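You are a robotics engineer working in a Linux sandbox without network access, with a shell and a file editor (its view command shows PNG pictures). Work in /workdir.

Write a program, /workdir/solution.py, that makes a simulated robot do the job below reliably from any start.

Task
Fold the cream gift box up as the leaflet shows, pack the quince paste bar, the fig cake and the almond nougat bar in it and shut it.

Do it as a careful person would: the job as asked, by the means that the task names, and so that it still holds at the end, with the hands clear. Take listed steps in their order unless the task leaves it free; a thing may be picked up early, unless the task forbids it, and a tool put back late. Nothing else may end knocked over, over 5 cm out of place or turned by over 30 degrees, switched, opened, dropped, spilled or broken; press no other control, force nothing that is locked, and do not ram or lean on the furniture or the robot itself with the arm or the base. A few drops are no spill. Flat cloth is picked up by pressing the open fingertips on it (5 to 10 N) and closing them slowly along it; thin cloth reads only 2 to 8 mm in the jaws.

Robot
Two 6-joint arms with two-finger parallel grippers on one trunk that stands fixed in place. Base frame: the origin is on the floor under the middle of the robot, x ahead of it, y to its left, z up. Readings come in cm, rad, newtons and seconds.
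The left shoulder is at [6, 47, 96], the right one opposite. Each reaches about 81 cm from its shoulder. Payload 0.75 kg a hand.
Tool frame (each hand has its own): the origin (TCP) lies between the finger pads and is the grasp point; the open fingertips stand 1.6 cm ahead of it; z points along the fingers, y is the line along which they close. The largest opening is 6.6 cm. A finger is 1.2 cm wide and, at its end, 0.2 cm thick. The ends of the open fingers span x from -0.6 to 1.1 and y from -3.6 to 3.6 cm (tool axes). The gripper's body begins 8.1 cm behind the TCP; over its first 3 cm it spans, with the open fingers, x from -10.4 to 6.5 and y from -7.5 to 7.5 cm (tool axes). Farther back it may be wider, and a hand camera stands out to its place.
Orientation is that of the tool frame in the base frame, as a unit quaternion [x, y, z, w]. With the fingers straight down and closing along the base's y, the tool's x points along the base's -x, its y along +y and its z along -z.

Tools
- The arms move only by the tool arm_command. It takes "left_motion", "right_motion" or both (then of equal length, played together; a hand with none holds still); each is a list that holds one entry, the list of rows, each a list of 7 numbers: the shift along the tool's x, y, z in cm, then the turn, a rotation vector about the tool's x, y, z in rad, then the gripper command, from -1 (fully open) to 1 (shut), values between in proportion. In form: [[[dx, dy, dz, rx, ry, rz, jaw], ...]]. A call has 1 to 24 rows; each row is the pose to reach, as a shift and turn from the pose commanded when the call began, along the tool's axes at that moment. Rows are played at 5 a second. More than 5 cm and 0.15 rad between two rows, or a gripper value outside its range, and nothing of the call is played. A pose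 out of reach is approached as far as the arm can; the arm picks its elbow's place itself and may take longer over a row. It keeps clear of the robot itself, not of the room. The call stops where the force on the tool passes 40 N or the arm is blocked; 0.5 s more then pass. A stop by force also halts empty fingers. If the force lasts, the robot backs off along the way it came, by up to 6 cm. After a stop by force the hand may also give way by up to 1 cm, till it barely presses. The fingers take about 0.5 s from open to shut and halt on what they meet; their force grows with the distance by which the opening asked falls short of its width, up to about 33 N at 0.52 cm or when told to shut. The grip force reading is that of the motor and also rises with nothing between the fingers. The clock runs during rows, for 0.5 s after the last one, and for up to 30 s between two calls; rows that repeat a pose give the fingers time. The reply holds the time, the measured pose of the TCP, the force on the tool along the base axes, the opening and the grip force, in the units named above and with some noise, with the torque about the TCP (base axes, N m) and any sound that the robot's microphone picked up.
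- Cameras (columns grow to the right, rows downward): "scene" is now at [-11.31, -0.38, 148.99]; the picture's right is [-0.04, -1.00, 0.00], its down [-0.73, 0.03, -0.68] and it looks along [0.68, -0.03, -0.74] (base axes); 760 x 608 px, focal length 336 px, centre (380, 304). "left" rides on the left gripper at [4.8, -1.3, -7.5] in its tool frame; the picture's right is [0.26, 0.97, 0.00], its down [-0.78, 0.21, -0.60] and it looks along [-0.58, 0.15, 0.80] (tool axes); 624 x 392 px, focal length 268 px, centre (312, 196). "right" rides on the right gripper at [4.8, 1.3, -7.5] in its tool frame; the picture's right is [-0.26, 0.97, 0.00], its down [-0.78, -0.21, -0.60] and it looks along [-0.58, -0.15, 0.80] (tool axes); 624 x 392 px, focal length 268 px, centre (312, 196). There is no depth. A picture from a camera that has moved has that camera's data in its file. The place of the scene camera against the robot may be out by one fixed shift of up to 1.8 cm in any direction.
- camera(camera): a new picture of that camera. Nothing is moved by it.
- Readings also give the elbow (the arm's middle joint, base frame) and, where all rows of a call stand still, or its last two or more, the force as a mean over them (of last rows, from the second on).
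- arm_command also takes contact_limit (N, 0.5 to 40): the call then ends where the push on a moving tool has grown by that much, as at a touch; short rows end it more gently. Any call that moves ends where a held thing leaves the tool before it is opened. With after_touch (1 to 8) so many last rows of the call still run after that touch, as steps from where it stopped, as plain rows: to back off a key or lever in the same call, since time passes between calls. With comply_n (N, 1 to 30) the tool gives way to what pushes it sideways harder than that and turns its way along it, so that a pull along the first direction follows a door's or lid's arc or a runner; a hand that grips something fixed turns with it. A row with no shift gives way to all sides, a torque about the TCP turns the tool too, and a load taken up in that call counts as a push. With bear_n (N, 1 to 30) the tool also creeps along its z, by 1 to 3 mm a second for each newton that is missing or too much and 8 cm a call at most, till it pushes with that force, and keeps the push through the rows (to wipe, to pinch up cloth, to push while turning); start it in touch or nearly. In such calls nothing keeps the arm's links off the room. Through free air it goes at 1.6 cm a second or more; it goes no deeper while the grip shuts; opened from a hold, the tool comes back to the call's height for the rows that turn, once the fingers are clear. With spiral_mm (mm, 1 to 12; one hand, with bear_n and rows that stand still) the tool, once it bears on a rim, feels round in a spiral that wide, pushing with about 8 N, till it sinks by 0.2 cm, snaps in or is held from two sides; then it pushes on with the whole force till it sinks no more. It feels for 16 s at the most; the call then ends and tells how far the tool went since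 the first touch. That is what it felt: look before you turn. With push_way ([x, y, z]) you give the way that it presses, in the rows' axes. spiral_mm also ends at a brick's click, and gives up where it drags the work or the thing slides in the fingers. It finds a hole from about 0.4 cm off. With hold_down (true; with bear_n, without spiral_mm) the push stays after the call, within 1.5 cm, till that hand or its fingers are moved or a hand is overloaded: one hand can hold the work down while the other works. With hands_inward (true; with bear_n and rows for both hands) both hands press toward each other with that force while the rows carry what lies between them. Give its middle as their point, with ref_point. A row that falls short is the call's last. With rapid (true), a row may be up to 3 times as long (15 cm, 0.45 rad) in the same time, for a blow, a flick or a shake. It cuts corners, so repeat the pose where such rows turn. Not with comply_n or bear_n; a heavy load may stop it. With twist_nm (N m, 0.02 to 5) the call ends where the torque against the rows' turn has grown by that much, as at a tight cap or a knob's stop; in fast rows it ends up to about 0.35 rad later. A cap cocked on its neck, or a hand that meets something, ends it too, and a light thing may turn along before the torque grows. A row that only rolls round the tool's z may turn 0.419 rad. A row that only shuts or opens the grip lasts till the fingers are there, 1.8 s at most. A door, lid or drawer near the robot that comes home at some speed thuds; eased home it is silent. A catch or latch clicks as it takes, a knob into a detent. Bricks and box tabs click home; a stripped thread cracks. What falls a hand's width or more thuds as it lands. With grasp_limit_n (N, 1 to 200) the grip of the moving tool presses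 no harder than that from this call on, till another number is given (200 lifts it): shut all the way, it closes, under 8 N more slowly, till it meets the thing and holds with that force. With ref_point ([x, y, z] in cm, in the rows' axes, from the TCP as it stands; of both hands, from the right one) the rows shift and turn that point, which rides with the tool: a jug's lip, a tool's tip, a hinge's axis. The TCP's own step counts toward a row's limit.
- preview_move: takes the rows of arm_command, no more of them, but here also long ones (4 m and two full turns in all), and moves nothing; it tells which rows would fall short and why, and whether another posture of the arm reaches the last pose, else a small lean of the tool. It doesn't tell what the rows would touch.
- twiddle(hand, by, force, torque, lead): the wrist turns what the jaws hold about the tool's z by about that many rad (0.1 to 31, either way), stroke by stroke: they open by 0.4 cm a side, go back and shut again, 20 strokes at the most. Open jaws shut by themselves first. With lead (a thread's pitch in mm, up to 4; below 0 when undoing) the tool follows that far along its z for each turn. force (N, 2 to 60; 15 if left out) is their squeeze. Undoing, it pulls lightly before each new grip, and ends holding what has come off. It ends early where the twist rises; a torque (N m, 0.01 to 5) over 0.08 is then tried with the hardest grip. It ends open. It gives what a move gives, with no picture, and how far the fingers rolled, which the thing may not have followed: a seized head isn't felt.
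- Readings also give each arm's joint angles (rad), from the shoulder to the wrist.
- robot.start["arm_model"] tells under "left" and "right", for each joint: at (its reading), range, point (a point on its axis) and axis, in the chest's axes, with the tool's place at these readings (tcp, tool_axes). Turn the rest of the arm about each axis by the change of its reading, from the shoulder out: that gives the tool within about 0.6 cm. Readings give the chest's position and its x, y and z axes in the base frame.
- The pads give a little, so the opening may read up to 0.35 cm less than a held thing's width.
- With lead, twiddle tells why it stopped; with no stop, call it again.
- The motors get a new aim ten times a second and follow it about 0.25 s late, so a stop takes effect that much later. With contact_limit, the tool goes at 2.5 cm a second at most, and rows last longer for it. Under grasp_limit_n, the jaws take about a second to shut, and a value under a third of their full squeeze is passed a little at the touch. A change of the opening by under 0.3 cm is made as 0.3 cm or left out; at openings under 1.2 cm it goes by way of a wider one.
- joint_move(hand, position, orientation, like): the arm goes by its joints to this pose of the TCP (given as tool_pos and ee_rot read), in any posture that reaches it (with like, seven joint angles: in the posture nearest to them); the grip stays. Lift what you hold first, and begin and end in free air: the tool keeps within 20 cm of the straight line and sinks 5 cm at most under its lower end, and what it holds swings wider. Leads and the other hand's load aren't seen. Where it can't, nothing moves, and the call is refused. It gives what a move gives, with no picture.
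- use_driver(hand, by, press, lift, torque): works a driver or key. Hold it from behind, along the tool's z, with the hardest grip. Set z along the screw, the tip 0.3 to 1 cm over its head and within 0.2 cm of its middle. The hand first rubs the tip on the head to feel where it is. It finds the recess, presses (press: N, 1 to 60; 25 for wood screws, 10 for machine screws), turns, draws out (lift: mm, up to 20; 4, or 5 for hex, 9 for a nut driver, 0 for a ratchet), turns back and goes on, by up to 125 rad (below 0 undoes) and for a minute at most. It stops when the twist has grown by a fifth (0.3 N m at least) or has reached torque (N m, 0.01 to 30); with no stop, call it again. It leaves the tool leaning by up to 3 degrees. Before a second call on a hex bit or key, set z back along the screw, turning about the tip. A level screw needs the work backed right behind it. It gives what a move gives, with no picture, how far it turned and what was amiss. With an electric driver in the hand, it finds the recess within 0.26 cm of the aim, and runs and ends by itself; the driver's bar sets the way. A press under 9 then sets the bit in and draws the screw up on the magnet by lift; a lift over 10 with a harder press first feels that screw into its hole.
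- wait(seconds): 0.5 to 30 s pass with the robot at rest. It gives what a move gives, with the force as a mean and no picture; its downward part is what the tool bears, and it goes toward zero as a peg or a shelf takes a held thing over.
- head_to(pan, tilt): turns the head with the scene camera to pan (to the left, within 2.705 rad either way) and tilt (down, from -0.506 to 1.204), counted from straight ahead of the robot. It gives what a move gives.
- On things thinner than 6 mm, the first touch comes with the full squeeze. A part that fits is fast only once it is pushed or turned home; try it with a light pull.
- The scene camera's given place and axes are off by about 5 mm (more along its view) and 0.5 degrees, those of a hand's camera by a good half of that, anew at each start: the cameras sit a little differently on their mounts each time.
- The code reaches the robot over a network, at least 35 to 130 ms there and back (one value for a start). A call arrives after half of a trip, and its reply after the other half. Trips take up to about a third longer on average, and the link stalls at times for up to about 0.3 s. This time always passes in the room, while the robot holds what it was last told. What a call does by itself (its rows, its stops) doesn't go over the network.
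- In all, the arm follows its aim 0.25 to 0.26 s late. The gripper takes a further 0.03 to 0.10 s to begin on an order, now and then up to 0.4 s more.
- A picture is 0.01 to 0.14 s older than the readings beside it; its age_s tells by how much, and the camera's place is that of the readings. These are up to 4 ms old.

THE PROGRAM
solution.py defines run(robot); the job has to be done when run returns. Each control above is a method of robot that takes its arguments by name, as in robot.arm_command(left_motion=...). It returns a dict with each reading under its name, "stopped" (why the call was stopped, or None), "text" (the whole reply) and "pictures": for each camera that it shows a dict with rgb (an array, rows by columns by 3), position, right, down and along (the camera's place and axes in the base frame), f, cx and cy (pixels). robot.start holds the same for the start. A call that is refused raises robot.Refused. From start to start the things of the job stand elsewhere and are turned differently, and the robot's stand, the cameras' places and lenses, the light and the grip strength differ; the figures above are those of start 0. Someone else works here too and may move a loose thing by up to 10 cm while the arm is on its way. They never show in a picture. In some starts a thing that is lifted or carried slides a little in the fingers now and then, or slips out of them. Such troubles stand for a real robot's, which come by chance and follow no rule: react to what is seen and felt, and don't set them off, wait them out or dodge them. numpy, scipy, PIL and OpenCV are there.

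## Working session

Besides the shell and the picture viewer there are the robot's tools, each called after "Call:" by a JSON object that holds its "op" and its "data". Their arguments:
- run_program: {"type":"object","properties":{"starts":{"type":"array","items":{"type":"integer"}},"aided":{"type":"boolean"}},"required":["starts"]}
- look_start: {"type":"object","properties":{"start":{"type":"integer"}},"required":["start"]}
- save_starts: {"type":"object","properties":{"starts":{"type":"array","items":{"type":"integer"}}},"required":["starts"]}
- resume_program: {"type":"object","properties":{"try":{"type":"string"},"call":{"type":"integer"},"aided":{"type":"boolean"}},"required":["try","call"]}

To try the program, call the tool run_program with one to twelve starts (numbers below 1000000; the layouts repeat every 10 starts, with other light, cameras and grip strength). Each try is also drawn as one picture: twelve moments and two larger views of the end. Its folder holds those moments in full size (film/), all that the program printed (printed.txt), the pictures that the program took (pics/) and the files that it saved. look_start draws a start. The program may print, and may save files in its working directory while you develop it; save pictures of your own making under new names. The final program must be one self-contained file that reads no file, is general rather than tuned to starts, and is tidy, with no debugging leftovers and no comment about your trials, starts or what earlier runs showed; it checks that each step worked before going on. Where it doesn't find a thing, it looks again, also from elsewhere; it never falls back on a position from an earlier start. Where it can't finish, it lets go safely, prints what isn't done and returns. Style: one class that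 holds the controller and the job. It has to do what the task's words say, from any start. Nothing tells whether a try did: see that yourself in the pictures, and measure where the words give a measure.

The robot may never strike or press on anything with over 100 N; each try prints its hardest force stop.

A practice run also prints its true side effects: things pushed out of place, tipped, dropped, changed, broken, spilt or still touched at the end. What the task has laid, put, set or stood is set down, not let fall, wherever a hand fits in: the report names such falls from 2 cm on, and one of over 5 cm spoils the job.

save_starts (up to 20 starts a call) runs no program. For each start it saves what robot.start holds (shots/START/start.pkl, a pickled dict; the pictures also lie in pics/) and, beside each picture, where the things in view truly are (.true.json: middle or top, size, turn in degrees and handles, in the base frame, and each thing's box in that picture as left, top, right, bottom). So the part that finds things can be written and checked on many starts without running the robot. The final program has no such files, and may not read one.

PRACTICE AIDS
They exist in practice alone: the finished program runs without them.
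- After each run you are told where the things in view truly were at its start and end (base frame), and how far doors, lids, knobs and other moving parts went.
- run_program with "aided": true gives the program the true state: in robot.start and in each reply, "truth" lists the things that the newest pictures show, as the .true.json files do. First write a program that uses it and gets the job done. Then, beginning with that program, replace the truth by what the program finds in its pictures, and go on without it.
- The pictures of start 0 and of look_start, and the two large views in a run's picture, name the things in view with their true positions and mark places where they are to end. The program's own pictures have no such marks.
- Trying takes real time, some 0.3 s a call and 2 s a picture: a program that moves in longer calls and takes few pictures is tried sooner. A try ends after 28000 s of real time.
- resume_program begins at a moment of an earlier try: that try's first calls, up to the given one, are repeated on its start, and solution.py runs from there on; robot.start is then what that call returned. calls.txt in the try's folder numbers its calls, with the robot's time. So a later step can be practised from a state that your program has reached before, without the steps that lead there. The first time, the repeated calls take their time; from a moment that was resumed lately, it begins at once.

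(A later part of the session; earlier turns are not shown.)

```bash
cd /workdir && sed -n 420,800p solution.py
```

```text
            self.jaw[hand] = self.width(hand)
        self.sightings, self.fingertips, self.stations = [], [], []
        self.origin, self.yaw, self.folds = np.zeros(3), 0.0, {}
        self.table, self.far = None, None  # the table's outline, and the x where the things at its back begin
        self.clicks, self.latched, self.ready = 0, set(), False

    # ------------------------------------------------------------------------------------ motion

    def joints(self, hand):
        return np.array(self.reading[f"{hand}_joint angles"])[[0, 1, 3, 4, 5, 6]]

    def width(self, hand):
        return self.reading[f"{hand}_gripper_width"]

    def where(self, hand):
        return forward(hand, self.joints(hand) + self.offset[hand])

    def resync(self, hand):
        """Takes the arm's measured posture as its commanded one, as the robot does after a stop."""
        self.goal[hand] = self.joints(hand) + self.offset[hand]
        self.aim[hand] = self.joints(hand) - JOINT_SAG
        self.way[hand], self.push[hand] = np.zeros(6), np.zeros(3)

    def rows(self, hand, waypoints, step):
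        """Straight lines through the waypoints (tip, axes, jaw, push), cut into rows; None keeps a value."""
        last = [*forward(hand, self.goal[hand]), self.jaw[hand], self.push[hand]]
        rows = []
        for waypoint in waypoints:
            tip, axes, jaw, push = [old if new is None else np.asarray(new, float)
                                    for old, new in itertools.zip_longest(last, waypoint)]
            turn = to_rotvec(last[1].T @ axes)
            count = int(np.ceil(max(1, np.linalg.norm(tip - last[0]) / step - 1e-6, np.linalg.norm(turn) / 0.11,
                                    np.linalg.norm(push - last[3]) / 5)))
            for part in np.arange(1, count + 1) / count:
                q = inverse(hand, last[0] + part * (tip - last[0]), last[1] @ from_rotvec(part * turn))
                rows.append((q, last[2] + part * (jaw - last[2]), last[3] + part * (push - last[3])))
            last = [tip, axes, jaw, push]
        return rows

    def joint_rows(self, hand, tip, axes, jaw):
        """Rows for a straight flight in which the wrist's joints turn evenly, so that it cannot flip."""
        start, end = self.goal[hand], inverse(hand, tip, axes)
        first = last = forward(hand, start)
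        rows, q = [], start
        for part in np.linspace(0, 1, 300)[1:-1]:
            q = q + (end - start) / 299
            q[:3] += np.linalg.solve(levers(hand, q)[:3].T, first[0] + part * (tip - first[0]) - forward(hand, q)[0])
            pose = forward(hand, q)
            if np.linalg.norm(pose[0] - last[0]) > 3.0 or np.linalg.norm(to_rotvec(last[1].T @ pose[1])) > 0.1:
                rows.append((q, jaw, np.zeros(3)))
                last = pose
        return rows + [(end, jaw, np.zeros(3))]

    def play(self, paths, hold=0, settle=False, **options):
        """Plays rows on one arm or both, leading each joint by its friction; False after a stop."""
        length = max(map(len, paths.values())) + hold
        for first in range(0, length, 24):
            motions = {}
            for hand, path in paths.items():
                start, motion = forward(hand, self.aim[hand]), []
                for k in range(first, min(first + 24, length)):
                    q, jaw, push = path[min(k, len(path) - 1)]
                    self.way[hand] = np.clip(self.way[hand] + (q - self.goal[hand]) / 0.002, -1, 1)
                    self.aim[hand] = within_row(hand, self.aim[hand], q - self.offset[hand] - JOINT_SAG + JOINT_LAG * self.way[hand]
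                                                + levers(hand, q) @ push / 100 / JOINT_STIFFNESS)
                    self.goal[hand], self.jaw[hand], self.push[hand] = q, float(jaw), push
                    motion.append(command_row(start, forward(hand, self.aim[hand]), jaw))
                motions[f"{hand}_motion"] = [motion]
            try:
                self.reading = self.robot.arm_command(**motions, **options)
            except self.robot.Refused as refusal:
                raise RuntimeError(f"a move was refused: {refusal}") from refusal
            self.clicks += self.reading["text"].partition("heard:")[2].count("click")
            if self.reading["stopped"] or "out of reach" in self.reading["text"]:
                holding = {hand: [(self.goal[hand], self.jaw[hand], self.push[hand])] * 2
                           for hand in HANDS if hand not in paths and self.push[hand].any() and self.reading["stopped"]}
                for hand in HANDS if self.reading["stopped"] else paths:
                    self.resync(hand)
                if holding:
                    self.play(holding)
                return False
        if settle:
            for hand in paths:
                error = self.joints(hand) + self.offset[hand] - self.goal[hand]
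                self.aim[hand] = self.aim[hand] + 0.7 * error * (abs(self.way[hand]) > 0.99)
        return True

    def can_follow(self, hand, postures):
        """Asks the robot whether the arm can pass through these joint angles without meeting the robot itself."""
        postures = [*np.linspace(self.goal[hand], postures[0], 7)[1:-1], *postures]
        motion = [command_row(forward(hand, self.aim[hand]), forward(hand, q - self.offset[hand] - JOINT_SAG), OPEN)
                  for q in postures]
        try:
            return "fall short" not in self.robot.preview_move(**{f"{hand}_motion": [motion]})["text"]
        except self.robot.Refused:
            return False

    def move(self, hand, *waypoints, step=3.0, **options):
        return self.play({hand: self.rows(hand, waypoints, step)}, **options)

    def touch(self, hand, *waypoints, **options):
        """A move that has to reach its end."""
        if not self.move(hand, *waypoints, **options):
            raise RuntimeError(f"the {hand} hand was stopped")

    def move_both(self, waypoints, step=3.0, **options):
        """Moves the hands together, so that they pass each of their waypoints at the same time."""
        return self.play({hand: self.rows(hand, points, step) for hand, points in waypoints.items()}, **options)

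    def fly(self, targets):
        """Takes hands through free air to (tip, axes, jaw)."""
        paths = {}
        for hand, target in targets.items():
            try:
                paths[hand] = self.rows(hand, [target], 3.5)
                if abs(np.diff([self.goal[hand]] + [row[0] for row in paths[hand]], axis=0)).max() > 0.3:
                    raise RuntimeError("the wrist would flip")
            except RuntimeError:
                paths[hand] = self.joint_rows(hand, *target[:3])
        if not self.play(paths, hold=1, settle=True):
            raise RuntimeError("an arm was stopped on its way")

    def at(self, point):
        return self.origin + rz(self.yaw) @ point

    def in_box(self, hand):
        """Where the hand's fingertips are, in the box frame."""
        return rz(-self.yaw) @ (self.where(hand)[0] - self.origin)

    def pose(self, hand, point, axes, jaw=0.0, finger=(0, 0, 0), push=(0, 0, 0)):
        """A waypoint from values in the box frame, given as for the right hand and mirrored for the left.

        The point is midway between the fingertips, or on the one that lies more in the direction finger.
        """
        flip = rz(self.yaw) @ np.diag([HANDS[hand], 1.0, 1.0])
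        tip = point - axes[:, 1] * np.sign(axes[:, 1] @ finger) * jaw / 2
        return self.origin + flip @ tip, flip @ axes @ np.diag([1.0, HANDS[hand], 1.0]), jaw, flip @ push

    def room_pose(self, hand, point, azimuth, elevation, roll=0.0):
        """The same from values in the base frame, with the height counted from the table."""
        flip = MIRROR if hand == "left" else np.eye(3)
        return flip @ point + self.origin[2] * UP, flip @ lean(azimuth, elevation, roll) @ flip

    def park(self):
        self.fly({hand: (*self.room_pose(hand, (27, -41, 99 - self.origin[2]), -160, 85), OPEN) for hand in HANDS})

    # ------------------------------------------------------------------------------------ seeing

    def take(self, camera):
        """A new picture, white-balanced and split into the layers that the searches use."""
        picture = self.robot.camera(camera=camera)["pictures"][camera]
        rgb = gaussian_filter(picture["rgb"].astype(np.float32), (0.7, 0.7, 0))
        bright = (rgb[..., 0] > 150) & (rgb[..., 2] > 0.64 * rgb[..., 0])
        if camera not in self.white and bright.sum() > 3000:
            self.white[camera] = np.median(rgb[bright], 0)
        red, green, blue = np.moveaxis(rgb * 205 / self.white.get(camera, np.array([210, 200, 180])), -1, 0)
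        axes = Rotation.from_matrix(np.column_stack([picture[key] for key in ("right", "down", "along")])).as_matrix()
        view = {"camera": camera, "f": picture["f"], "centre": np.array([picture["cx"], picture["cy"]]) - 0.5,
                "mount": (np.array(picture["position"]), axes), "q": None,
                "red": red, "green": green, "blue": blue,
                "card": np.float32((blue > 0.66 * red) & (red > 78) & (green > 0.8 * red)),
                "wood": np.float32((blue < 0.6 * red) & (red > 40) & (green < 0.88 * red))}
        if camera in HANDS:
            view["q"] = self.joints(camera)
            tip, tool = forward(camera, view["q"])
            view["mount"] = (tool.T @ (view["mount"][0] - tip) + TIP, tool.T @ axes)
        return view

    @staticmethod
    def mounted(view, error):
        return view["mount"][0] + error[:3], view["mount"][1] @ from_rotvec(error[3:])

    def camera_pose(self, view, offset=None, mount_error=None):
        """Where the camera truly was, in the base frame."""
        camera = view["camera"]
        position, axes = self.mounted(view, (mount_error or self.mount_error)[camera])
        if camera not in HANDS:
            return position, axes
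        tip, tool = forward(camera, view["q"] + (offset or self.offset)[camera])
        return tip + tool @ (position - TIP), tool @ axes

    @staticmethod
    def in_box_frame(pose, origin, yaw):
        return rz(-yaw) @ (pose[0] - origin), rz(-yaw) @ pose[1]

    def search_blank(self, view):
        """Looks for the flat blank's shape all over the table, and for the table's height by its size."""
        pose, best = self.camera_pose(view), (0.0, None, None)
        heights = [self.origin[2]] if self.stations else np.arange(66.0, 84.0, 2.0)
        shapes = {}
        for yaw in range(-180, 180, 4):
            shape = np.zeros((65, 65), np.uint8)
            for panel in PANELS.values():
                cv2.fillConvexPoly(shape, np.int32(((panel[3] @ rz(yaw).T)[:, 1::-1] + 32) * 16), 1, shift=4)
            ring = cv2.dilate(shape, np.ones((7, 7), np.uint8)) - shape
            shapes[yaw] = np.float32(shape / shape.sum() - ring / ring.sum())
        for height in heights:
            signs = np.float32(to_table(view, pose, height, "card", 1.0) - to_table(view, pose, height, "wood", 1.0))
            for yaw, shape in shapes.items():
                _, score, _, (column, row) = cv2.minMaxLoc(cv2.matchTemplate(signs, shape, cv2.TM_CCORR))
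                if score > best[0]:
                    best = (score, np.array([MAP_X[0] + row + 32, MAP_Y[0] + column + 32, height]), yaw)
        if best[0] < 0.85:
            return False
        _, self.origin, self.yaw = best
        return self.track([view], reaches=(6, 4, 3, 2), slack=2.0) > 60

    def track(self, views, free=(), reaches=(12, 8, 5, 3, 2), slack=1.0):
        """Refines the box's place and the folds named in free; returns how many edge points agree."""
        cameras = [self.camera_pose(view) for view in views]

        def unpack(x):
            return (self.origin + [x[0], x[1], 0], self.yaw + x[2],
                    {**self.folds, **{name: self.folds.get(name, 0.0) + d for name, d in zip(free, x[3:])}})

        def state(x):
            origin, yaw, folds = unpack(x)
            return [self.in_box_frame(camera, origin, yaw) for camera in cameras], folds

        x, _, fitting = align(views, state, np.r_[slack, slack, 3 * slack, [6.0] * len(free)], reaches)
        self.origin, self.yaw, self.folds = unpack(x)
        return fitting

    def sight(self, view):
        """Notes where the camera stood against the flat blank, and where it saw the fingertips."""
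        position, axes = self.in_box_frame(self.camera_pose(view), self.origin, self.yaw)
        own = view["camera"] in HANDS

        def state(x):
            return [(position + x[:3], from_rotvec(x[3:]) @ axes)], {}

        spread = [1.0] * 3 + [0.06] * 3 if own else [3.0] * 3 + [0.04] * 3
        x, covariance, fitting = align([view], state, np.array(spread),
                                       (35, 25, 15, 8, 5, 3, 2) if own else (6, 4, 3, 2))
        note = {key: view[key] for key in ("camera", "q", "mount", "f", "centre")}
        if fitting > 45:
            noise = np.diag(np.square([0.05] * 3 + [0.002] * 3)) if own else 0.0
            self.sightings.append({**note, "pose": state(x)[0][0], "station": len(self.stations) - 1,
                                   "weight": np.linalg.inv(np.linalg.cholesky(covariance + noise))})
        if own and self.width(view["camera"]) > OPEN - 0.1:
            for outline in FINGER_OUTLINES * [1, HANDS[view["camera"]], 1]:
                pixels = project(view, view["mount"], outline)
                self.fingertips.append({**note, "point": outline[1:3].mean(0), "pixel": find_finger(view, pixels)
                                        + project(view, view["mount"], outline[1:3].mean(0))})

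    def calibrate(self):
        """Fits joint offsets, camera mounts, table height and the blank's places to all the sightings."""
        spread = np.r_[[0.04] * 12, ([0.25] * 3 + [0.005] * 3) * 2, [1.2] * 3 + [0.009] * 3]

        def unpack(x):
            return (dict(zip(HANDS, x[:12].reshape(2, 6))), dict(zip(self.mount_error, x[12:30].reshape(3, 6))),
                    x[30], x[31:].reshape(-1, 3))

        def errors(x):
            offset, mount_error, height, stations = unpack(x)
            rows = [x[:30] / spread]
            for note in self.sightings:
                bx, by, yaw = stations[note["station"]]
                position, axes = self.in_box_frame(self.camera_pose(note, offset, mount_error), [bx, by, height], yaw)
                rows.append(note["weight"] @ np.r_[position - note["pose"][0], to_rotvec(axes @ note["pose"][1].T)])
            for note in self.fingertips:
                mount = self.mounted(note, mount_error[note["camera"]])
                rows.append((project(note, mount, note["point"]) - note["pixel"]) / 1.5)
            return np.concatenate(rows)

        start = np.r_[np.ravel(list(self.offset.values())), np.ravel(list(self.mount_error.values())),
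                      self.origin[2], np.ravel(self.stations)]
        fit = least_squares(errors, start, loss="soft_l1", f_scale=2.0, x_scale="jac", max_nfev=30)
        offset, self.mount_error, height, stations = unpack(fit.x)
        for hand in HANDS:
            self.goal[hand] = self.goal[hand] + offset[hand] - self.offset[hand]
        self.offset, self.stations = offset, list(stations)
        self.origin, self.yaw = np.array([*stations[-1][:2], height]), stations[-1][2]
        return fit

    def find_blank(self):
        """Finds the flat blank in the scene camera, moving the arms out of the way if need be."""
        for attempt in range(3):
            view = self.take("scene")
            if self.search_blank(view):
                return view
            self.fly({hand: (*self.room_pose(hand, (26, -44, 99 + 3 * attempt - self.origin[2]), -170, 85), OPEN) for hand in HANDS})
        raise RuntimeError("the flat box is not to be seen")

    def survey(self, poses):
        """Takes pictures of the blank from these poses of both hands and calibrates the robot with them."""
        for _ in range(3):
            view = self.find_blank()
            origin, yaw, count = self.origin, self.yaw, len(self.sightings)
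            self.stations.append(np.array([*origin[:2], yaw]))
            self.sight(view)
            for pose in poses:
                self.fly({hand: (*self.room_pose(hand, *pose), OPEN) for hand in HANDS})
                for hand in HANDS:
                    self.sight(self.take(hand))
            self.park()
            self.find_blank()
            if np.linalg.norm(self.origin - origin) < 0.3 and abs(wrap(self.yaw - yaw)) < 1.0:
                return self.calibrate()
            del self.sightings[count:], self.stations[-1]
        raise RuntimeError("the box does not lie still")

    def map_table(self, view):
        """Notes the part of the table that is seen to be there, and where the things at its back begin."""
        pose = self.camera_pose(view)
        wood = np.uint8((to_table(view, pose, self.origin[2], "wood", 1.0) > 0.5) & (abs(np.arange(*MAP_Y)) < 48))
        _, labels, stats, _ = cv2.connectedComponentsWithStats(cv2.morphologyEx(wood, cv2.MORPH_OPEN, np.ones((3, 3))))
        areas = stats[1:, cv2.CC_STAT_AREA]
        rows, columns = np.nonzero(np.isin(labels, 1 + np.flatnonzero(areas > 0.25 * areas.max())))
        self.table = cv2.convexHull(np.float32(np.c_[rows + MAP_X[0], columns + MAP_Y[0]]))
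        blank = silhouette(view, self.in_box_frame(pose, self.origin, self.yaw), self.folds)
        view["other"] = view["card"] * (1 - cv2.dilate(blank, np.ones((7, 7), np.uint8)))
        x = np.arange(*MAP_X, 0.5)
        middle = abs(np.arange(*MAP_Y, 0.5)) < 25
        blocked = (to_table(view, pose, self.origin[2], "other")[:, middle] > 0.5).sum(1) > 16
        self.far = x[np.argmax((blocked & (x > 50)) | (x > 80))]

    # ------------------------------------------------------------------------- moving the blank

    def work_place(self):
        """Origin and yaw for the box, lid away from the robot; the flat blank lies a little askew, to leave room for the hand."""
        x = max(37.0, self.table[..., 0].min() + 8.5)
        if self.folds.get("back", 0) > 30:
            return np.array([x + 0.5, 0.0, self.origin[2]]), -90.0
        if self.folds.get("front", 0) > 22:
            return np.array([min(self.far - 28.0, x - 0.5), -1.0, self.origin[2]]), -90.0
        return np.array([min(self.far - 28.8, x - 0.5), 2.0, self.origin[2]]), -76.0

    def blank_path(self, middle, turn, count):
        """The blank's origin and yaw while its middle goes straight to this place and it turns so far."""
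        start = self.at(BLANK_MIDDLE)
        return [(start + part * (middle - start) - rz(self.yaw + part * turn) @ BLANK_MIDDLE, self.yaw + part * turn)
                for part in np.linspace(0, 1, count)]

    def plan_drag(self, middle, turn):
        """The two points, as far apart as can be, by which the hands can take the blank along that path."""
        path = self.blank_path(middle, turn, 4)
        farthest = [(origin + RIM[::4, 0] @ rz(yaw).T)[:, 0].max() for origin, yaw in path]
        if max(farthest) > max(self.far - 1.0, farthest[0] + 0.1):
            return None
        tracks = {hand: [] for hand in HANDS}
        for hand, point in itertools.product(HANDS, PRESS_POINTS):
            track = np.array([origin + rz(yaw) @ point for origin, yaw in path])
            try:
                for tip in track:
                    inverse(hand, tip, self.drag_axes(hand))
            except RuntimeError:
                continue
            if all(tip[0] > 28 and cv2.pointPolygonTest(self.table, tuple(map(float, tip[:2])), True) > 1 for tip in track):
                tracks[hand].append((point, track))
        pairs = [(np.linalg.norm(a - b), {"left": a, "right": b})
                 for (a, left), (b, right) in itertools.product(tracks["left"], tracks["right"])
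                 if (left - right)[:, 1].min() > 9]
        apart, points = max(pairs, key=lambda pair: pair[0], default=(0, None))
        return points if apart > 22 or abs(turn) < 15 else None

    def drag_axes(self, hand):
        return self.room_pose(hand, (0, 0, 0), -112, 58)[1]

    def drag(self, points, middle, turn):
        """Presses two fingertips on the blank and slides it over the table."""
        path = self.blank_path(middle, turn, 9)
        tracks = {hand: np.array([origin + rz(yaw) @ point for origin, yaw in path]) + 0.3 * UP
                  for hand, point in points.items()}
        self.fly({hand: (track[0] + 7 * UP, self.drag_axes(hand), 0.0) for hand, track in tracks.items()})
        self.move_both({hand: [(track[0] + 1.5 * UP,)] for hand, track in tracks.items()}, step=1.5, settle=True)
        self.move_both({hand: [(track[0],), (None, None, None, -10 * UP)] for hand, track in tracks.items()}, step=0.5)
        pace = max(np.linalg.norm(np.diff(track, axis=0), axis=1).max() for track in tracks.values())
        paths = {}
        for hand, track in tracks.items():
            fine = np.array([np.interp(np.linspace(0, 8, int(8 * pace) + 4), range(9), c) for c in track.T]).T
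            paths[hand] = [(b, None, None, 5 * (b - a) / (np.linalg.norm(b - a) + 0.05) - 10 * UP)
                           for a, b in zip(fine, fine[1:])]
        self.play({hand: [(inverse(hand, tip, self.drag_axes(hand)), 0.0, push) for tip, _, _, push in path]
                   for hand, path in paths.items()}, hold=1)
        self.move_both({hand: [(self.where(hand)[0], None, None, np.zeros(3)), (self.where(hand)[0] + 7 * UP,)]
                        for hand in HANDS}, step=2.0)
        self.origin, self.yaw = path[-1]

    def place_blank(self):
        """Slides and turns the flat blank to where both arms can work on it, with its lid away from the robot."""
```

```bash
cd /workdir && sed -n 800,1180p solution.py
```

```text
        """Slides and turns the flat blank to where both arms can work on it, with its lid away from the robot."""
        for _ in range(12):
            self.map_table(self.find_blank())
            origin, yaw = self.work_place()
            goal, needed = origin + rz(yaw) @ BLANK_MIDDLE, wrap(yaw - self.yaw)
            pivot = np.array([min(self.far - 26.5, 43.0), 0.0, self.origin[2]])
            if abs(needed) < 4 and np.linalg.norm(self.origin - origin) < 1.5:
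                return
            for limit in (60, 48, 36, 24, 12, 0):
                turn = np.clip(needed, -limit, limit)
                middle = goal if turn == needed else pivot
                points = self.plan_drag(middle, turn)
                if points:
                    self.drag(points, middle, turn)
                    self.park()
                    break
        raise RuntimeError("the flat box could not be brought into place")

    def prepare(self):
        self.robot.head_to(pan=0.0, tilt=0.95)
        self.park()
        self.survey([((36, -14, 20), -130, 85, 0), ((42, -15, 16), -100, 62, 35), ((33, -13, 17), -130, 60, 80)])
        self.map_table(self.find_blank())
        self.clear_room(list(WRAPPERS))
        self.place_blank()
        self.survey([((38, -17, 9), -90, 35, 90), ((48, -14, 11), -90, 45, 90), ((36, -11, 11), -110, 65, 0),
                     ((38, -12, 13), -150, 55, 60)])
        self.ready = True

    # ----------------------------------------------------------------------------------- folding

    def box_camera(self, view):
        return self.in_box_frame(self.camera_pose(view), self.origin, self.yaw)

    def in_place(self):
        """Whether the scene camera shows the box, and not the bare table, where the box is thought to be."""
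        view = self.take("scene")
        inside = cv2.erode(silhouette(view, self.box_camera(view), self.folds), np.ones((5, 5), np.uint8))
        bare, card = ((view[key] * inside).sum() for key in ("wood", "card"))
        return bare < 0.12 * (bare + card) + 40

    def confirm(self):
        if not self.in_place():
            raise RuntimeError("the box has moved")

    def locate(self, view):
        """Finds the box in the scene camera after it may have been pushed some way from where it was."""
        camera, margin, best = self.camera_pose(view), 60, None
        for turn in range(-45, 46, 3):
            mask = silhouette(view, self.in_box_frame(camera, self.origin, self.yaw + turn), self.folds)
            grown = cv2.dilate(mask, np.ones((7, 7), np.uint8))
            x, y, w, h = cv2.boundingRect(grown)
            shape = np.float32(grown)[y:y + h, x:x + w] - 2 * mask[y:y + h, x:x + w]
            wood = np.pad(view["wood"], margin)[y:y + h + 2 * margin, x:x + w + 2 * margin]
            _, score, _, corner = cv2.minMaxLoc(cv2.matchTemplate(wood, shape, cv2.TM_CCORR))
            if best is None or score > best[0]:
                best = (score, turn, np.array(corner) - margin)
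        pixel = project(view, camera, self.origin) + best[2]
        self.origin, self.yaw = on_plane(view, camera, pixel, self.origin[2]), self.yaw + best[1]
        self.track([view], reaches=(5, 4, 3, 2))

    def evidence(self, view):
        """For each pixel, how much it speaks for the box being there, and the picture's slopes off the table's edges."""
        pixels = np.dstack(np.mgrid[:view["card"].shape[0], :view["card"].shape[1]][::-1])
        points = on_plane(view, self.camera_pose(view), pixels, self.origin[2])[..., :2]
        corners = self.table[:, 0]
        inside = np.inf
        for a, b in zip(corners, np.roll(corners, -1, 0)):
            inward = unit((b - a)[::-1] * [-1, 1])
            inside = np.minimum(inside, (points - a) @ inward * np.sign((corners.mean(0) - a) @ inward))
        sign = view["card"] * (inside > 1.5) * (points[..., 0] < self.far - 1) - view["wood"]
        slopes = [gaussian_filter(np.log(view["blue"] + 20), 1.0, order=order) * (abs(inside) > 2) for order in ((0, 1), (1, 0))]
        return sign * (0.25 if view["camera"] in HANDS else 1.0), slopes

    def measure(self, views, names, loose=()):
        """Finds in these views where the box is and how far the named creases, and the loose ones, are folded."""
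        def support(trial):
            folds = {**self.folds, **trial}
            return sum((silhouette(view, pose, folds) * sign).sum() + 6 * edge_support(view, slopes, pose, folds, trial)
                       for view, pose, (sign, slopes) in zip(views, poses, signs)) - 0.5 * sum(
                           abs(fold - expected.get(name, 0)) for name, fold in trial.items())

        signs, expected = [self.evidence(view) for view in views], dict(self.folds)
        free = [name for name in loose if name in self.folds and name not in names] + list(names)
        for groups, step in (([[name] for name in free if name not in names] + [names], 6), ([[name] for name in free], 3)):
            self.locate(views[0])
            poses = [self.box_camera(view) for view in views]
            for group in groups:
                trials = itertools.product(*(np.arange(*FOLD_RANGES.get(name.split()[-1], (0.0, 103)), step) for name in group))
                self.folds.update(max((dict(zip(group, trial)) for trial in trials), key=support))
        self.track(views, free, reaches=(5, 3, 2))
        return min(self.folds[name] for name in names)

    def inspect(self, *names):
        """Takes the hands aside and measures the box with all three cameras; returns the least fold of these creases."""
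        self.arrive({hand: self.pose(hand, ASIDE, lean(0, 85), OPEN) for hand in HANDS})
        views = [self.take(camera) for camera in ("scene", *HANDS)]
        return self.measure(views, names, ("lid",) if self.latched else ("front", "back", "lid"))

    def withdraw(self, hand, *steps):
        """Takes the hand away by these steps in the box frame, without turning it."""
        tip = forward(hand, self.goal[hand])[0]
        ways = np.cumsum([(0, 0, 0), *steps], 0) * [HANDS[hand], 1, 1] @ rz(self.yaw).T
        self.move(hand, *[(tip + way, None, None, np.zeros(3)) for way in ways], step=2.5)

    def arrive(self, targets):
        """Takes hands to these waypoints; one that has to turn far does so out at the side of the box."""
        aside = {}
        for hand, (tip, axes, jaw, _) in targets.items():
            if abs(inverse(hand, tip, axes) - self.goal[hand])[3:].max() > 0.7:
                aside[hand] = (self.pose(hand, ASIDE, np.eye(3))[0], axes, jaw)
        if aside:
            self.move_both({hand: [(target[0],)] for hand, target in aside.items()}, step=4.0)
            self.fly(aside)
        self.fly(targets)

    def hold_down(self, hand, u, v, axes, jaw=0.0, above=8.0):
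        """Presses the fingertips on a flat part of the box."""
        def at(z, force=0.0):
            return self.pose(hand, np.array([u, v, CARD + 0.5 * abs(axes[2, 0]) + z]), axes, jaw, push=-force * UP)
        self.arrive({hand: at(above)})
        self.confirm()
        self.touch(hand, at(1.0), step=2.0, settle=True)
        self.touch(hand, at(0), at(0, HOLD_FORCE), step=0.5)

    def work(self, hand, waypoints, step, share=0.7):
        """Moves one hand while the other holds the box down and takes this share of the push."""
        holder, rows = OTHER[hand], self.rows(hand, waypoints, step)
        brace = [(self.goal[holder], self.jaw[holder], self.push[holder] * UP - share * push * [1, 1, 0])
                 for _, _, push in rows]
        if not self.play({hand: rows, holder: brace}):
            raise RuntimeError(f"the {hand} hand was stopped")

    def follow(self, hand, waypoints, gain=2.0):
        """Like work, but halts at each waypoint and adds to the push what it takes to keep the soft arm on its way."""
        extra = np.zeros(3)
        for tip, axes, jaw, push in waypoints:
            self.work(hand, [(tip, axes, jaw, push + extra)], 0.7)
            extra = np.clip(extra + gain * (tip - self.where(hand)[0]), -6, 6)

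    def prise(self, hand, edge, outward, axes, radius, angle, force):
        """Lifts a flap off the table by the friction of one fingertip, pressed hard against its edge."""
        way = rz(outward) @ [1, 0, 0]

        def at(out, up, push=(0, 0, 0)):
            point = np.array([*edge, 0.2 * np.hypot(*axes[:2, 2])]) + out * way + up * UP
            return self.pose(hand, point, axes, OPEN, way, push)

        def arc(a, push):
            return at(radius * (cosd(a) - 1), radius * sind(a), -push * (cosd(a) * way + sind(a) * UP))

        self.arrive({hand: at(0.9, 4)})
        self.track([self.take(hand)], reaches=(8, 5, 3, 2), slack=0.3)
        self.move(hand, at(0.85, 0.8), step=1.5, settle=True)
        self.work(hand, [at(0.8, 0), at(0.8, 0, -4 * UP), at(0, 0, -4 * UP)]
                  + [at(0, 0, -4 * UP - force * part * way) for part in (0.2, 0.4, 0.6, 0.8, 1)], 0.25)
        self.work(hand, [at(0, 0, -2 * UP - force * way)] + [arc(a, force) for a in np.linspace(0, angle, 5)], 0.3)
        self.work(hand, [arc(angle, 0), at(1.5, radius * sind(angle))], 1.0)

    def raise_front(self):
        """Prises up the right front ear, slips a finger under it to the front wall and lifts that."""
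        axes = lean(-20, 30, 90)

        def at(u, fold, radius=4.6, inward=0.0, force=0.0):
            point = [u, -HALF_DEPTH, 0.15] + rx(-fold) @ [0, -radius, -0.55 * sind(fold)]
            return self.pose("right", point, axes, OPEN, -UP, force * rx(-fold) @ UP - [inward, 0, 0])

        self.hold_down("left", -3.0, -4.9, lean(22, 50))
        self.prise("right", (15.5, -7.9), 0, lean(0, 78, 90), 5.5, 30, 14)
        self.arrive({"right": self.pose("right", np.array([17.0, -9.7, 3]), axes, OPEN, -UP)})
        self.move("right", at(16.5, 12, 4.2), settle=True)
        self.work("right", [at(16.2, 0, 4.2), at(10.5, 0), at(10.3, 0, inward=4)], 0.5)
        self.work("right", [at(10.0, 8, inward=7, force=8), at(9.2, 14, inward=7, force=9), at(8.5, 22, inward=6, force=9)], 0.3)
        self.work("right", [at(8.2, fold, inward=2, force=9) for fold in range(30, 61, 10)], 0.8)
        self.work("right", [at(8.2, fold, inward=2, force=9) for fold in range(70, 91, 10)], 0.8)
        self.work("right", [at(8.2, 65), at(8.2, 35), at(8.2, 20), at(17, 20)], 2.0)
        self.folds.update({"front": 42.0, "right front ear": 12.0})
        self.withdraw("left", (2, 2, 9), (18, 0, 2))
        self.withdraw("right", (4, 0, 8))

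    def on_front(self, hand, fold, jaw, radius=2.9, shift=(0, 0, 0), force=0.0, roll=0.0):
        """The waypoint with the jaws astride the front wall; roll tips the box about its side that is nearer to the hand."""
        pivot = np.array([10.3, 0, 0])
        point = np.add([5.8, -HALF_DEPTH, CARD / 2], shift) + rx(-fold) @ [0, -radius, 0]
        return self.pose(hand, pivot + ry(roll) @ (point - pivot), ry(roll) @ rx(90 - fold) @ ry(20) @ lean(-90, 90, -90),
                         jaw, push=-force * UP)

    def check_pinch(self, hand, layers=1):
        if self.width(hand) < (layers - 0.75) * CARD:
            raise RuntimeError(f"the {hand} hand has missed the card")

    def pinch_front(self, hand):
        """Takes the box by its front wall and sets it in its place; returns the wall's fold."""
        fold = max(self.folds["front"], 78)
        shift = (0, -3.0 * sind(max(70 - self.folds["front"], 0)), 0)
        jaw, deep = (4.0, 2.8) if self.latched else (5.6, 2.0)
        self.arrive({hand: self.on_front(hand, fold, jaw, 9.0, shift)})
        self.confirm()
        self.touch(hand, self.on_front(hand, fold, jaw, deep, shift), step=1.5)
        self.move(hand, self.on_front(hand, fold, 0.0, deep + 0.4, shift), self.on_front(hand, fold, 0.0, 2.9, shift), hold=2)
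        self.check_pinch(hand)
        self.origin, self.yaw = self.work_place()
        self.touch(hand, self.on_front(hand, fold, 0.0), step=1.0)
        return fold

    def release_front(self, hand, fold):
        self.move(hand, self.on_front(hand, fold, 0.0), step=1.5)
        self.move(hand, *[self.on_front(hand, fold, 4.0, radius) for radius in (2.9, 2.9, 9.0)])

    def fold_front(self):
        """Bends the front wall far over the floor, so that it springs back to nearly upright."""
        self.move("right", *[self.on_front("right", fold, 0.0, force=4)
                             for fold in np.linspace(self.pinch_front("right"), 140, 7)], hold=1)
        self.move("right", *[self.on_front("right", fold, 0.0) for fold in range(124, 73, -10)])
        self.release_front("right", 76)
        self.folds["front"] = 72.0

    def raise_back(self):
        """Lifts the box by its front wall to get the jaws round a wing of the lid, and swings the back wall up by that.

        The wing is bent straight again at the top, or the side wall would catch on it.
        """
        def on_wing(fold, jaw, force=0.0, back=0.0):
            normal, bend = rx(fold) @ UP, np.interp(fold, (15, 60), (35, 18)) - back
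            point = rx(fold) @ ([9.2, 11.8, 0] + ry(-bend) @ [0.4, 0, 0]) + [0, HALF_DEPTH, 0]
            axes = rx(min(fold, 85)) @ ry(-bend) @ lean(np.interp(fold, (15, 70), (0, 18)), 0, 90)
            return self.pose("left", point, axes, jaw, -normal, force * normal)

        def under(u, z):
            return self.pose("left", np.array([u, 17.5, z]), lean(0, 35, 90), 5.6, -UP)

        self.pinch_front("right")
        self.move("right", self.on_front("right", 78, 0.0, shift=9 * UP), step=2.0)
        self.arrive({"left": under(17.5, 3.5)})
        self.check_pinch("right")
        self.move("left", under(16.5, 0.5), under(9.8, 0.5), step=1.5)
        self.move("right", self.on_front("right", 82, 0.0), step=1.5)
        self.move("left", under(9.8, 1.2), on_wing(8, 0.0), hold=2)
        self.release_front("right", 84)
        self.check_pinch("left")
        self.folds["back"] = 8.0
        self.hold_down("right", 0, -0.5, lean(-10, 55))
        self.work("left", [on_wing(8, 1.5)] + [on_wing(fold, 2.0, force=3) for fold in range(20, 91, 10)], 1.5)
        self.work("left", [on_wing(85, 0.0)] * 3 + [on_wing(85, 0.0, back=back) for back in (15, 30, 44, 44, 30, 15)], 1.5)
        self.work("left", [on_wing(fold, 3.0, back=12) for fold in range(80, 39, -10)], 2.5)
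        self.folds["back"] = 44.0
        self.withdraw("left", (9, 0, 3))
        self.withdraw("right", (0, 0, 8))

    def fold_back(self):
        """Bends the back wall far over the floor by the lid and holds it until the crease has set, so that it springs back upright.

        The floor bends its ears backward meanwhile.
        """
        def on_lid(fold, u=8.0, force=0.0):
            normal = rx(fold) @ UP
            point = rx(fold) @ [u, 11.0, -np.interp(fold, (85, 150), (0, 0.6))] + [0, HALF_DEPTH, 0]
            slant, bend = np.interp(fold, (60, 100, 145), (16, 18, 38)), np.interp(fold, (60, 145), (10, 0))
            return self.pose("left", point, rx(min(fold, 85)) @ ry(-bend) @ lean(slant, 0, 90), OPEN, -normal, force * normal)

        start = np.clip(self.folds["back"] - 7, 32, 60)
        self.hold_down("right", 14.5, -1.5, lean(0, 45), 3.4)
        self.arrive({"left": on_lid(start, 18.0)})
        self.work("left", [on_lid(start)] + [on_lid(fold, force=3) for fold in np.linspace(start + 15, 156, 11)]
                  + [on_lid(160, force=9)] * 3, 1.5)
        self.reading = self.robot.wait(seconds=25)
        self.work("left", [on_lid(fold) for fold in range(150, 69, -10)] + [on_lid(70, 17.5)], 2.5)
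        self.folds.update({"back": 85.0, "lid": 3.0, "left back ear": -32.0, "right back ear": -32.0})
        self.withdraw("right", (0, 0, 8))

    def fold_ears(self, hand):
        """Pushes the ears on one side far inward, while the other hand holds the box down by its flat side."""
        self.hold_down(OTHER[hand], 14.0, 0.0, lean(0, 45), OPEN)
        for wall, side, start, slants, roll in (("back", 1, -55, (8, -10, -18), 5), ("front", -1, -25, (10, 10, 10), 35)):
            def at(angle, out=0.0):
                reach = np.interp(angle, (30, 90), (3.9, 3.6 + 0.3 * side)) + out
                turn, shift = panel_frames({**self.folds, f"right {wall} ear": angle})[f"right {wall} ear"]
                point = [9.98 + reach, side * np.interp(angle, (40, 150), (8.9, 7.1)), -0.15]
                return self.pose(hand, turn @ point + shift, lean(np.interp(angle, (-55, -10, 150), slants), 34, roll))
            self.arrive({hand: at(start, 4.1)})
            self.work(hand, [at(start, 0.7)] + [at(angle) for angle in range(start + 15, 156, 15)], 1.0)
            self.work(hand, [at(angle) for angle in (120, 95, 70)] + [at(50, 5.2)], 2.0)
            self.folds[f"{hand} {wall} ear"] = 75.0
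        self.withdraw(OTHER[hand], (0, 0, 8))

    def on_side(self, hand, folds, elevation, jaw, finger, radius, force=0.0, drag=0.0):
        """The waypoint with one fingertip on the outside of a side's inner wall, at these folds of its three creases."""
        turn, shift = panel_frames(dict(zip(("right outer", "right top", "right inner"), folds)))["right inner"]
        axes = rx(np.interp(elevation, (45, 62, 85), (0, 7, 21))) @ lean(0, elevation, 90)
        return self.pose(hand, turn @ [16.3 + radius, -1.4, -0.1] + shift, axes, jaw, finger * np.array([1, 0, -1]),
                         turn @ [drag, 0, force])

    def raise_side(self, hand):
        """Tips the box by its front wall to get a finger under a side, sets it down again and swings the side upright."""
        holder = OTHER[hand]

        def under(u, z=0.7):
            return self.pose(hand, np.array([u, -1.4, z]), lean(0, 28, 90), OPEN, -UP)

        def at(folds, radius=3.2, force=0.0):
            return self.on_side(hand, folds, 33, 2.6, 1, radius, force)

        fold = self.pinch_front(holder)
        self.move(holder, self.on_front(holder, fold, 0.0, shift=1.2 * UP, roll=5), step=1.0, settle=True)
        self.arrive({hand: under(27.0, 4.0)})
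        self.check_pinch(holder)
        self.touch(hand, under(25.5), under(19.2), step=1.5)
        self.move(holder, *[self.on_front(holder, fold + 3, 0.0, force=force) for force in (0, HOLD_FORCE)], step=0.8)
        self.work(hand, [at((outer, outer / 12, outer / 12), force=2) for outer in range(10, 91, 10)], 1.5)
        self.work(hand, [at((outer, 0, 0)) for outer in (70, 50, 35)] + [at((33, 0, 0), 9.5)], 2.5)
        self.folds[f"{hand} outer"] = 43.0
        self.release_front(holder, fold)
        self.withdraw(hand, (0, 0, 6))

    def roll_side(self, hand):
        """Pushes a side upright with one finger, just above its top strip so that the strip bends first."""
        def at(folds, radius, force=0.0, drag=0.0):
            return self.on_side(hand, folds, 35, np.interp(folds[0], (17, 32), (1.0, 4.2)), -1, radius, force, drag)

        self.arrive({hand: at((9.5, 0, 0), 8.0)})
        if self.folds.get(f"{hand} inner", 0) > 30:
            self.work(hand, [at((14, 0, 0), 4.0), at((32, 0, 0), 4.0)] + [at((outer, 46, 25), 1.9) for outer in range(45, 91, 15)], 1.0)
        else:
            self.work(hand, [at((17, 0, 0), 2.0), at((32, 0, 0), 2.0)] + [at((outer, 5, 5), 2.9 - outer / 53, 3) for outer in range(45, 91, 15)], 1.5)
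            self.follow(hand, [at((90, top, 8 + top / 3), 1.2, 11, top / 6) for top in (8, 16, 26, 36, 46)], gain=4.0)
        self.work(hand, [(None, None, None, -10 * UP)], 0.3)
        if HANDS[hand] * self.in_box(hand)[0] > 10.9:
            raise RuntimeError(f"the top of the {hand} side has not bent")
        self.folds.update({f"{hand} outer": 89.0, f"{hand} top": 46.0, f"{hand} inner": 25.0,
                           f"{hand} front ear": 89.0, f"{hand} back ear": 89.0})

    def lock_side(self, hand):
        """Rolls the inner wall down over the ears, squeezes it upright and slides its tabs into their slots."""
        def at(top, inner, elevation, jaw, radius, force=0.0, drag=0.0):
            return self.on_side(hand, (90, top, inner), elevation, jaw, -1, radius, force, drag)

        if not self.move(hand, at(66, 28, 31, 4.2, 1.0, 14, 4), at(98, 22, 29, 4.2, 1.0, 20, 16), step=0.3, hold=1):
            self.move(hand, at(98, 22, 29, 4.2, 1.0, 14, 10), step=0.3)
        self.move(hand, at(85, 30, 40, 4.5, 1.0, 10, 6), at(85, 35, 88, 4.5, 1.3, 8, 6), step=0.5)
        self.move(hand, at(98, 36, 90, 4.5, 1.6, 7, 6), at(98, 44, 93, 4.5, 2.8, 4, 4),
                  at(98, 53, 97, 4.2, 4.1, 2, 3), at(98, 58, 97, 3.8, 4.1, 2), step=0.3)
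        self.move(hand, at(84, 80, 97, 2.8, 4.1, 0, -2), at(68, 103, 97, 2.0, 4.1, 0, -2), step=0.3)
        self.move(hand, (*at(64, 116, 97, 1.45, 4.1)[:2], 0.0, np.zeros(3)), hold=4)
        if not 2 * CARD < self.width(hand) < 5 * CARD:
            raise RuntimeError(f"the {hand} side has not rolled over its ears")
        tip, axes, _, _ = at(70, 110, 92, 1.0, 3.0)
        for grip in (8, 12, 16, 16):
            self.move(hand, (tip, axes, None, np.zeros(3)), hold=3, step=0.2, grasp_limit_n=3)
            self.move(hand, (tip,), hold=3, grasp_limit_n=grip)
            self.move(hand, (tip - 0.3 * UP, None, None, -1.7 * grip * UP), hold=2, step=0.2)
            if self.clicks >= 2:
                break
        self.move(hand, (tip, None, 3.0, np.zeros(3)), hold=2, grasp_limit_n=200)
        self.move(hand, (tip + 5 * UP, None, 4.0), (tip + 8 * UP, None, OPEN), step=2.0)

    def press_side(self, hand):
        """Lays the fingers across the top of a rolled side and presses it home."""
        def at(above, force=0.0):
            return self.pose(hand, np.array([8.6, 0.0, 5.5 + above]), lean(0, 30), 4.0, push=-force * UP)

        self.fly({hand: at(5.0)})
        self.move(hand, at(1.2), step=1.5, settle=True)
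        self.move(hand, at(0), at(0, 22), step=0.4, hold=2)
        self.withdraw(hand, (0, 0, 5))

    def close_side(self, hand):
        """Rolls a side over the ears and latches it, while the other hand holds the box down by its upright front wall."""
        holder, self.clicks = OTHER[hand], 0
        if self.folds[f"{hand} outer"] < 20:
            self.raise_side(hand)
        self.pinch_front(holder)
        self.move(holder, *[self.on_front(holder, 91, 0.0, force=force) for force in (0, HOLD_FORCE)], step=0.5)
        self.folds["front"] = 90.0
        self.track([self.take("scene"), self.take(hand)], [f"{hand} outer"], reaches=(6, 4, 3, 2), slack=0.4)
        self.roll_side(hand)
        self.lock_side(hand)
        if self.clicks >= 2:
            self.press_side(hand)
        self.release_front(holder, 89)

    def side_latched(self, hand):
```

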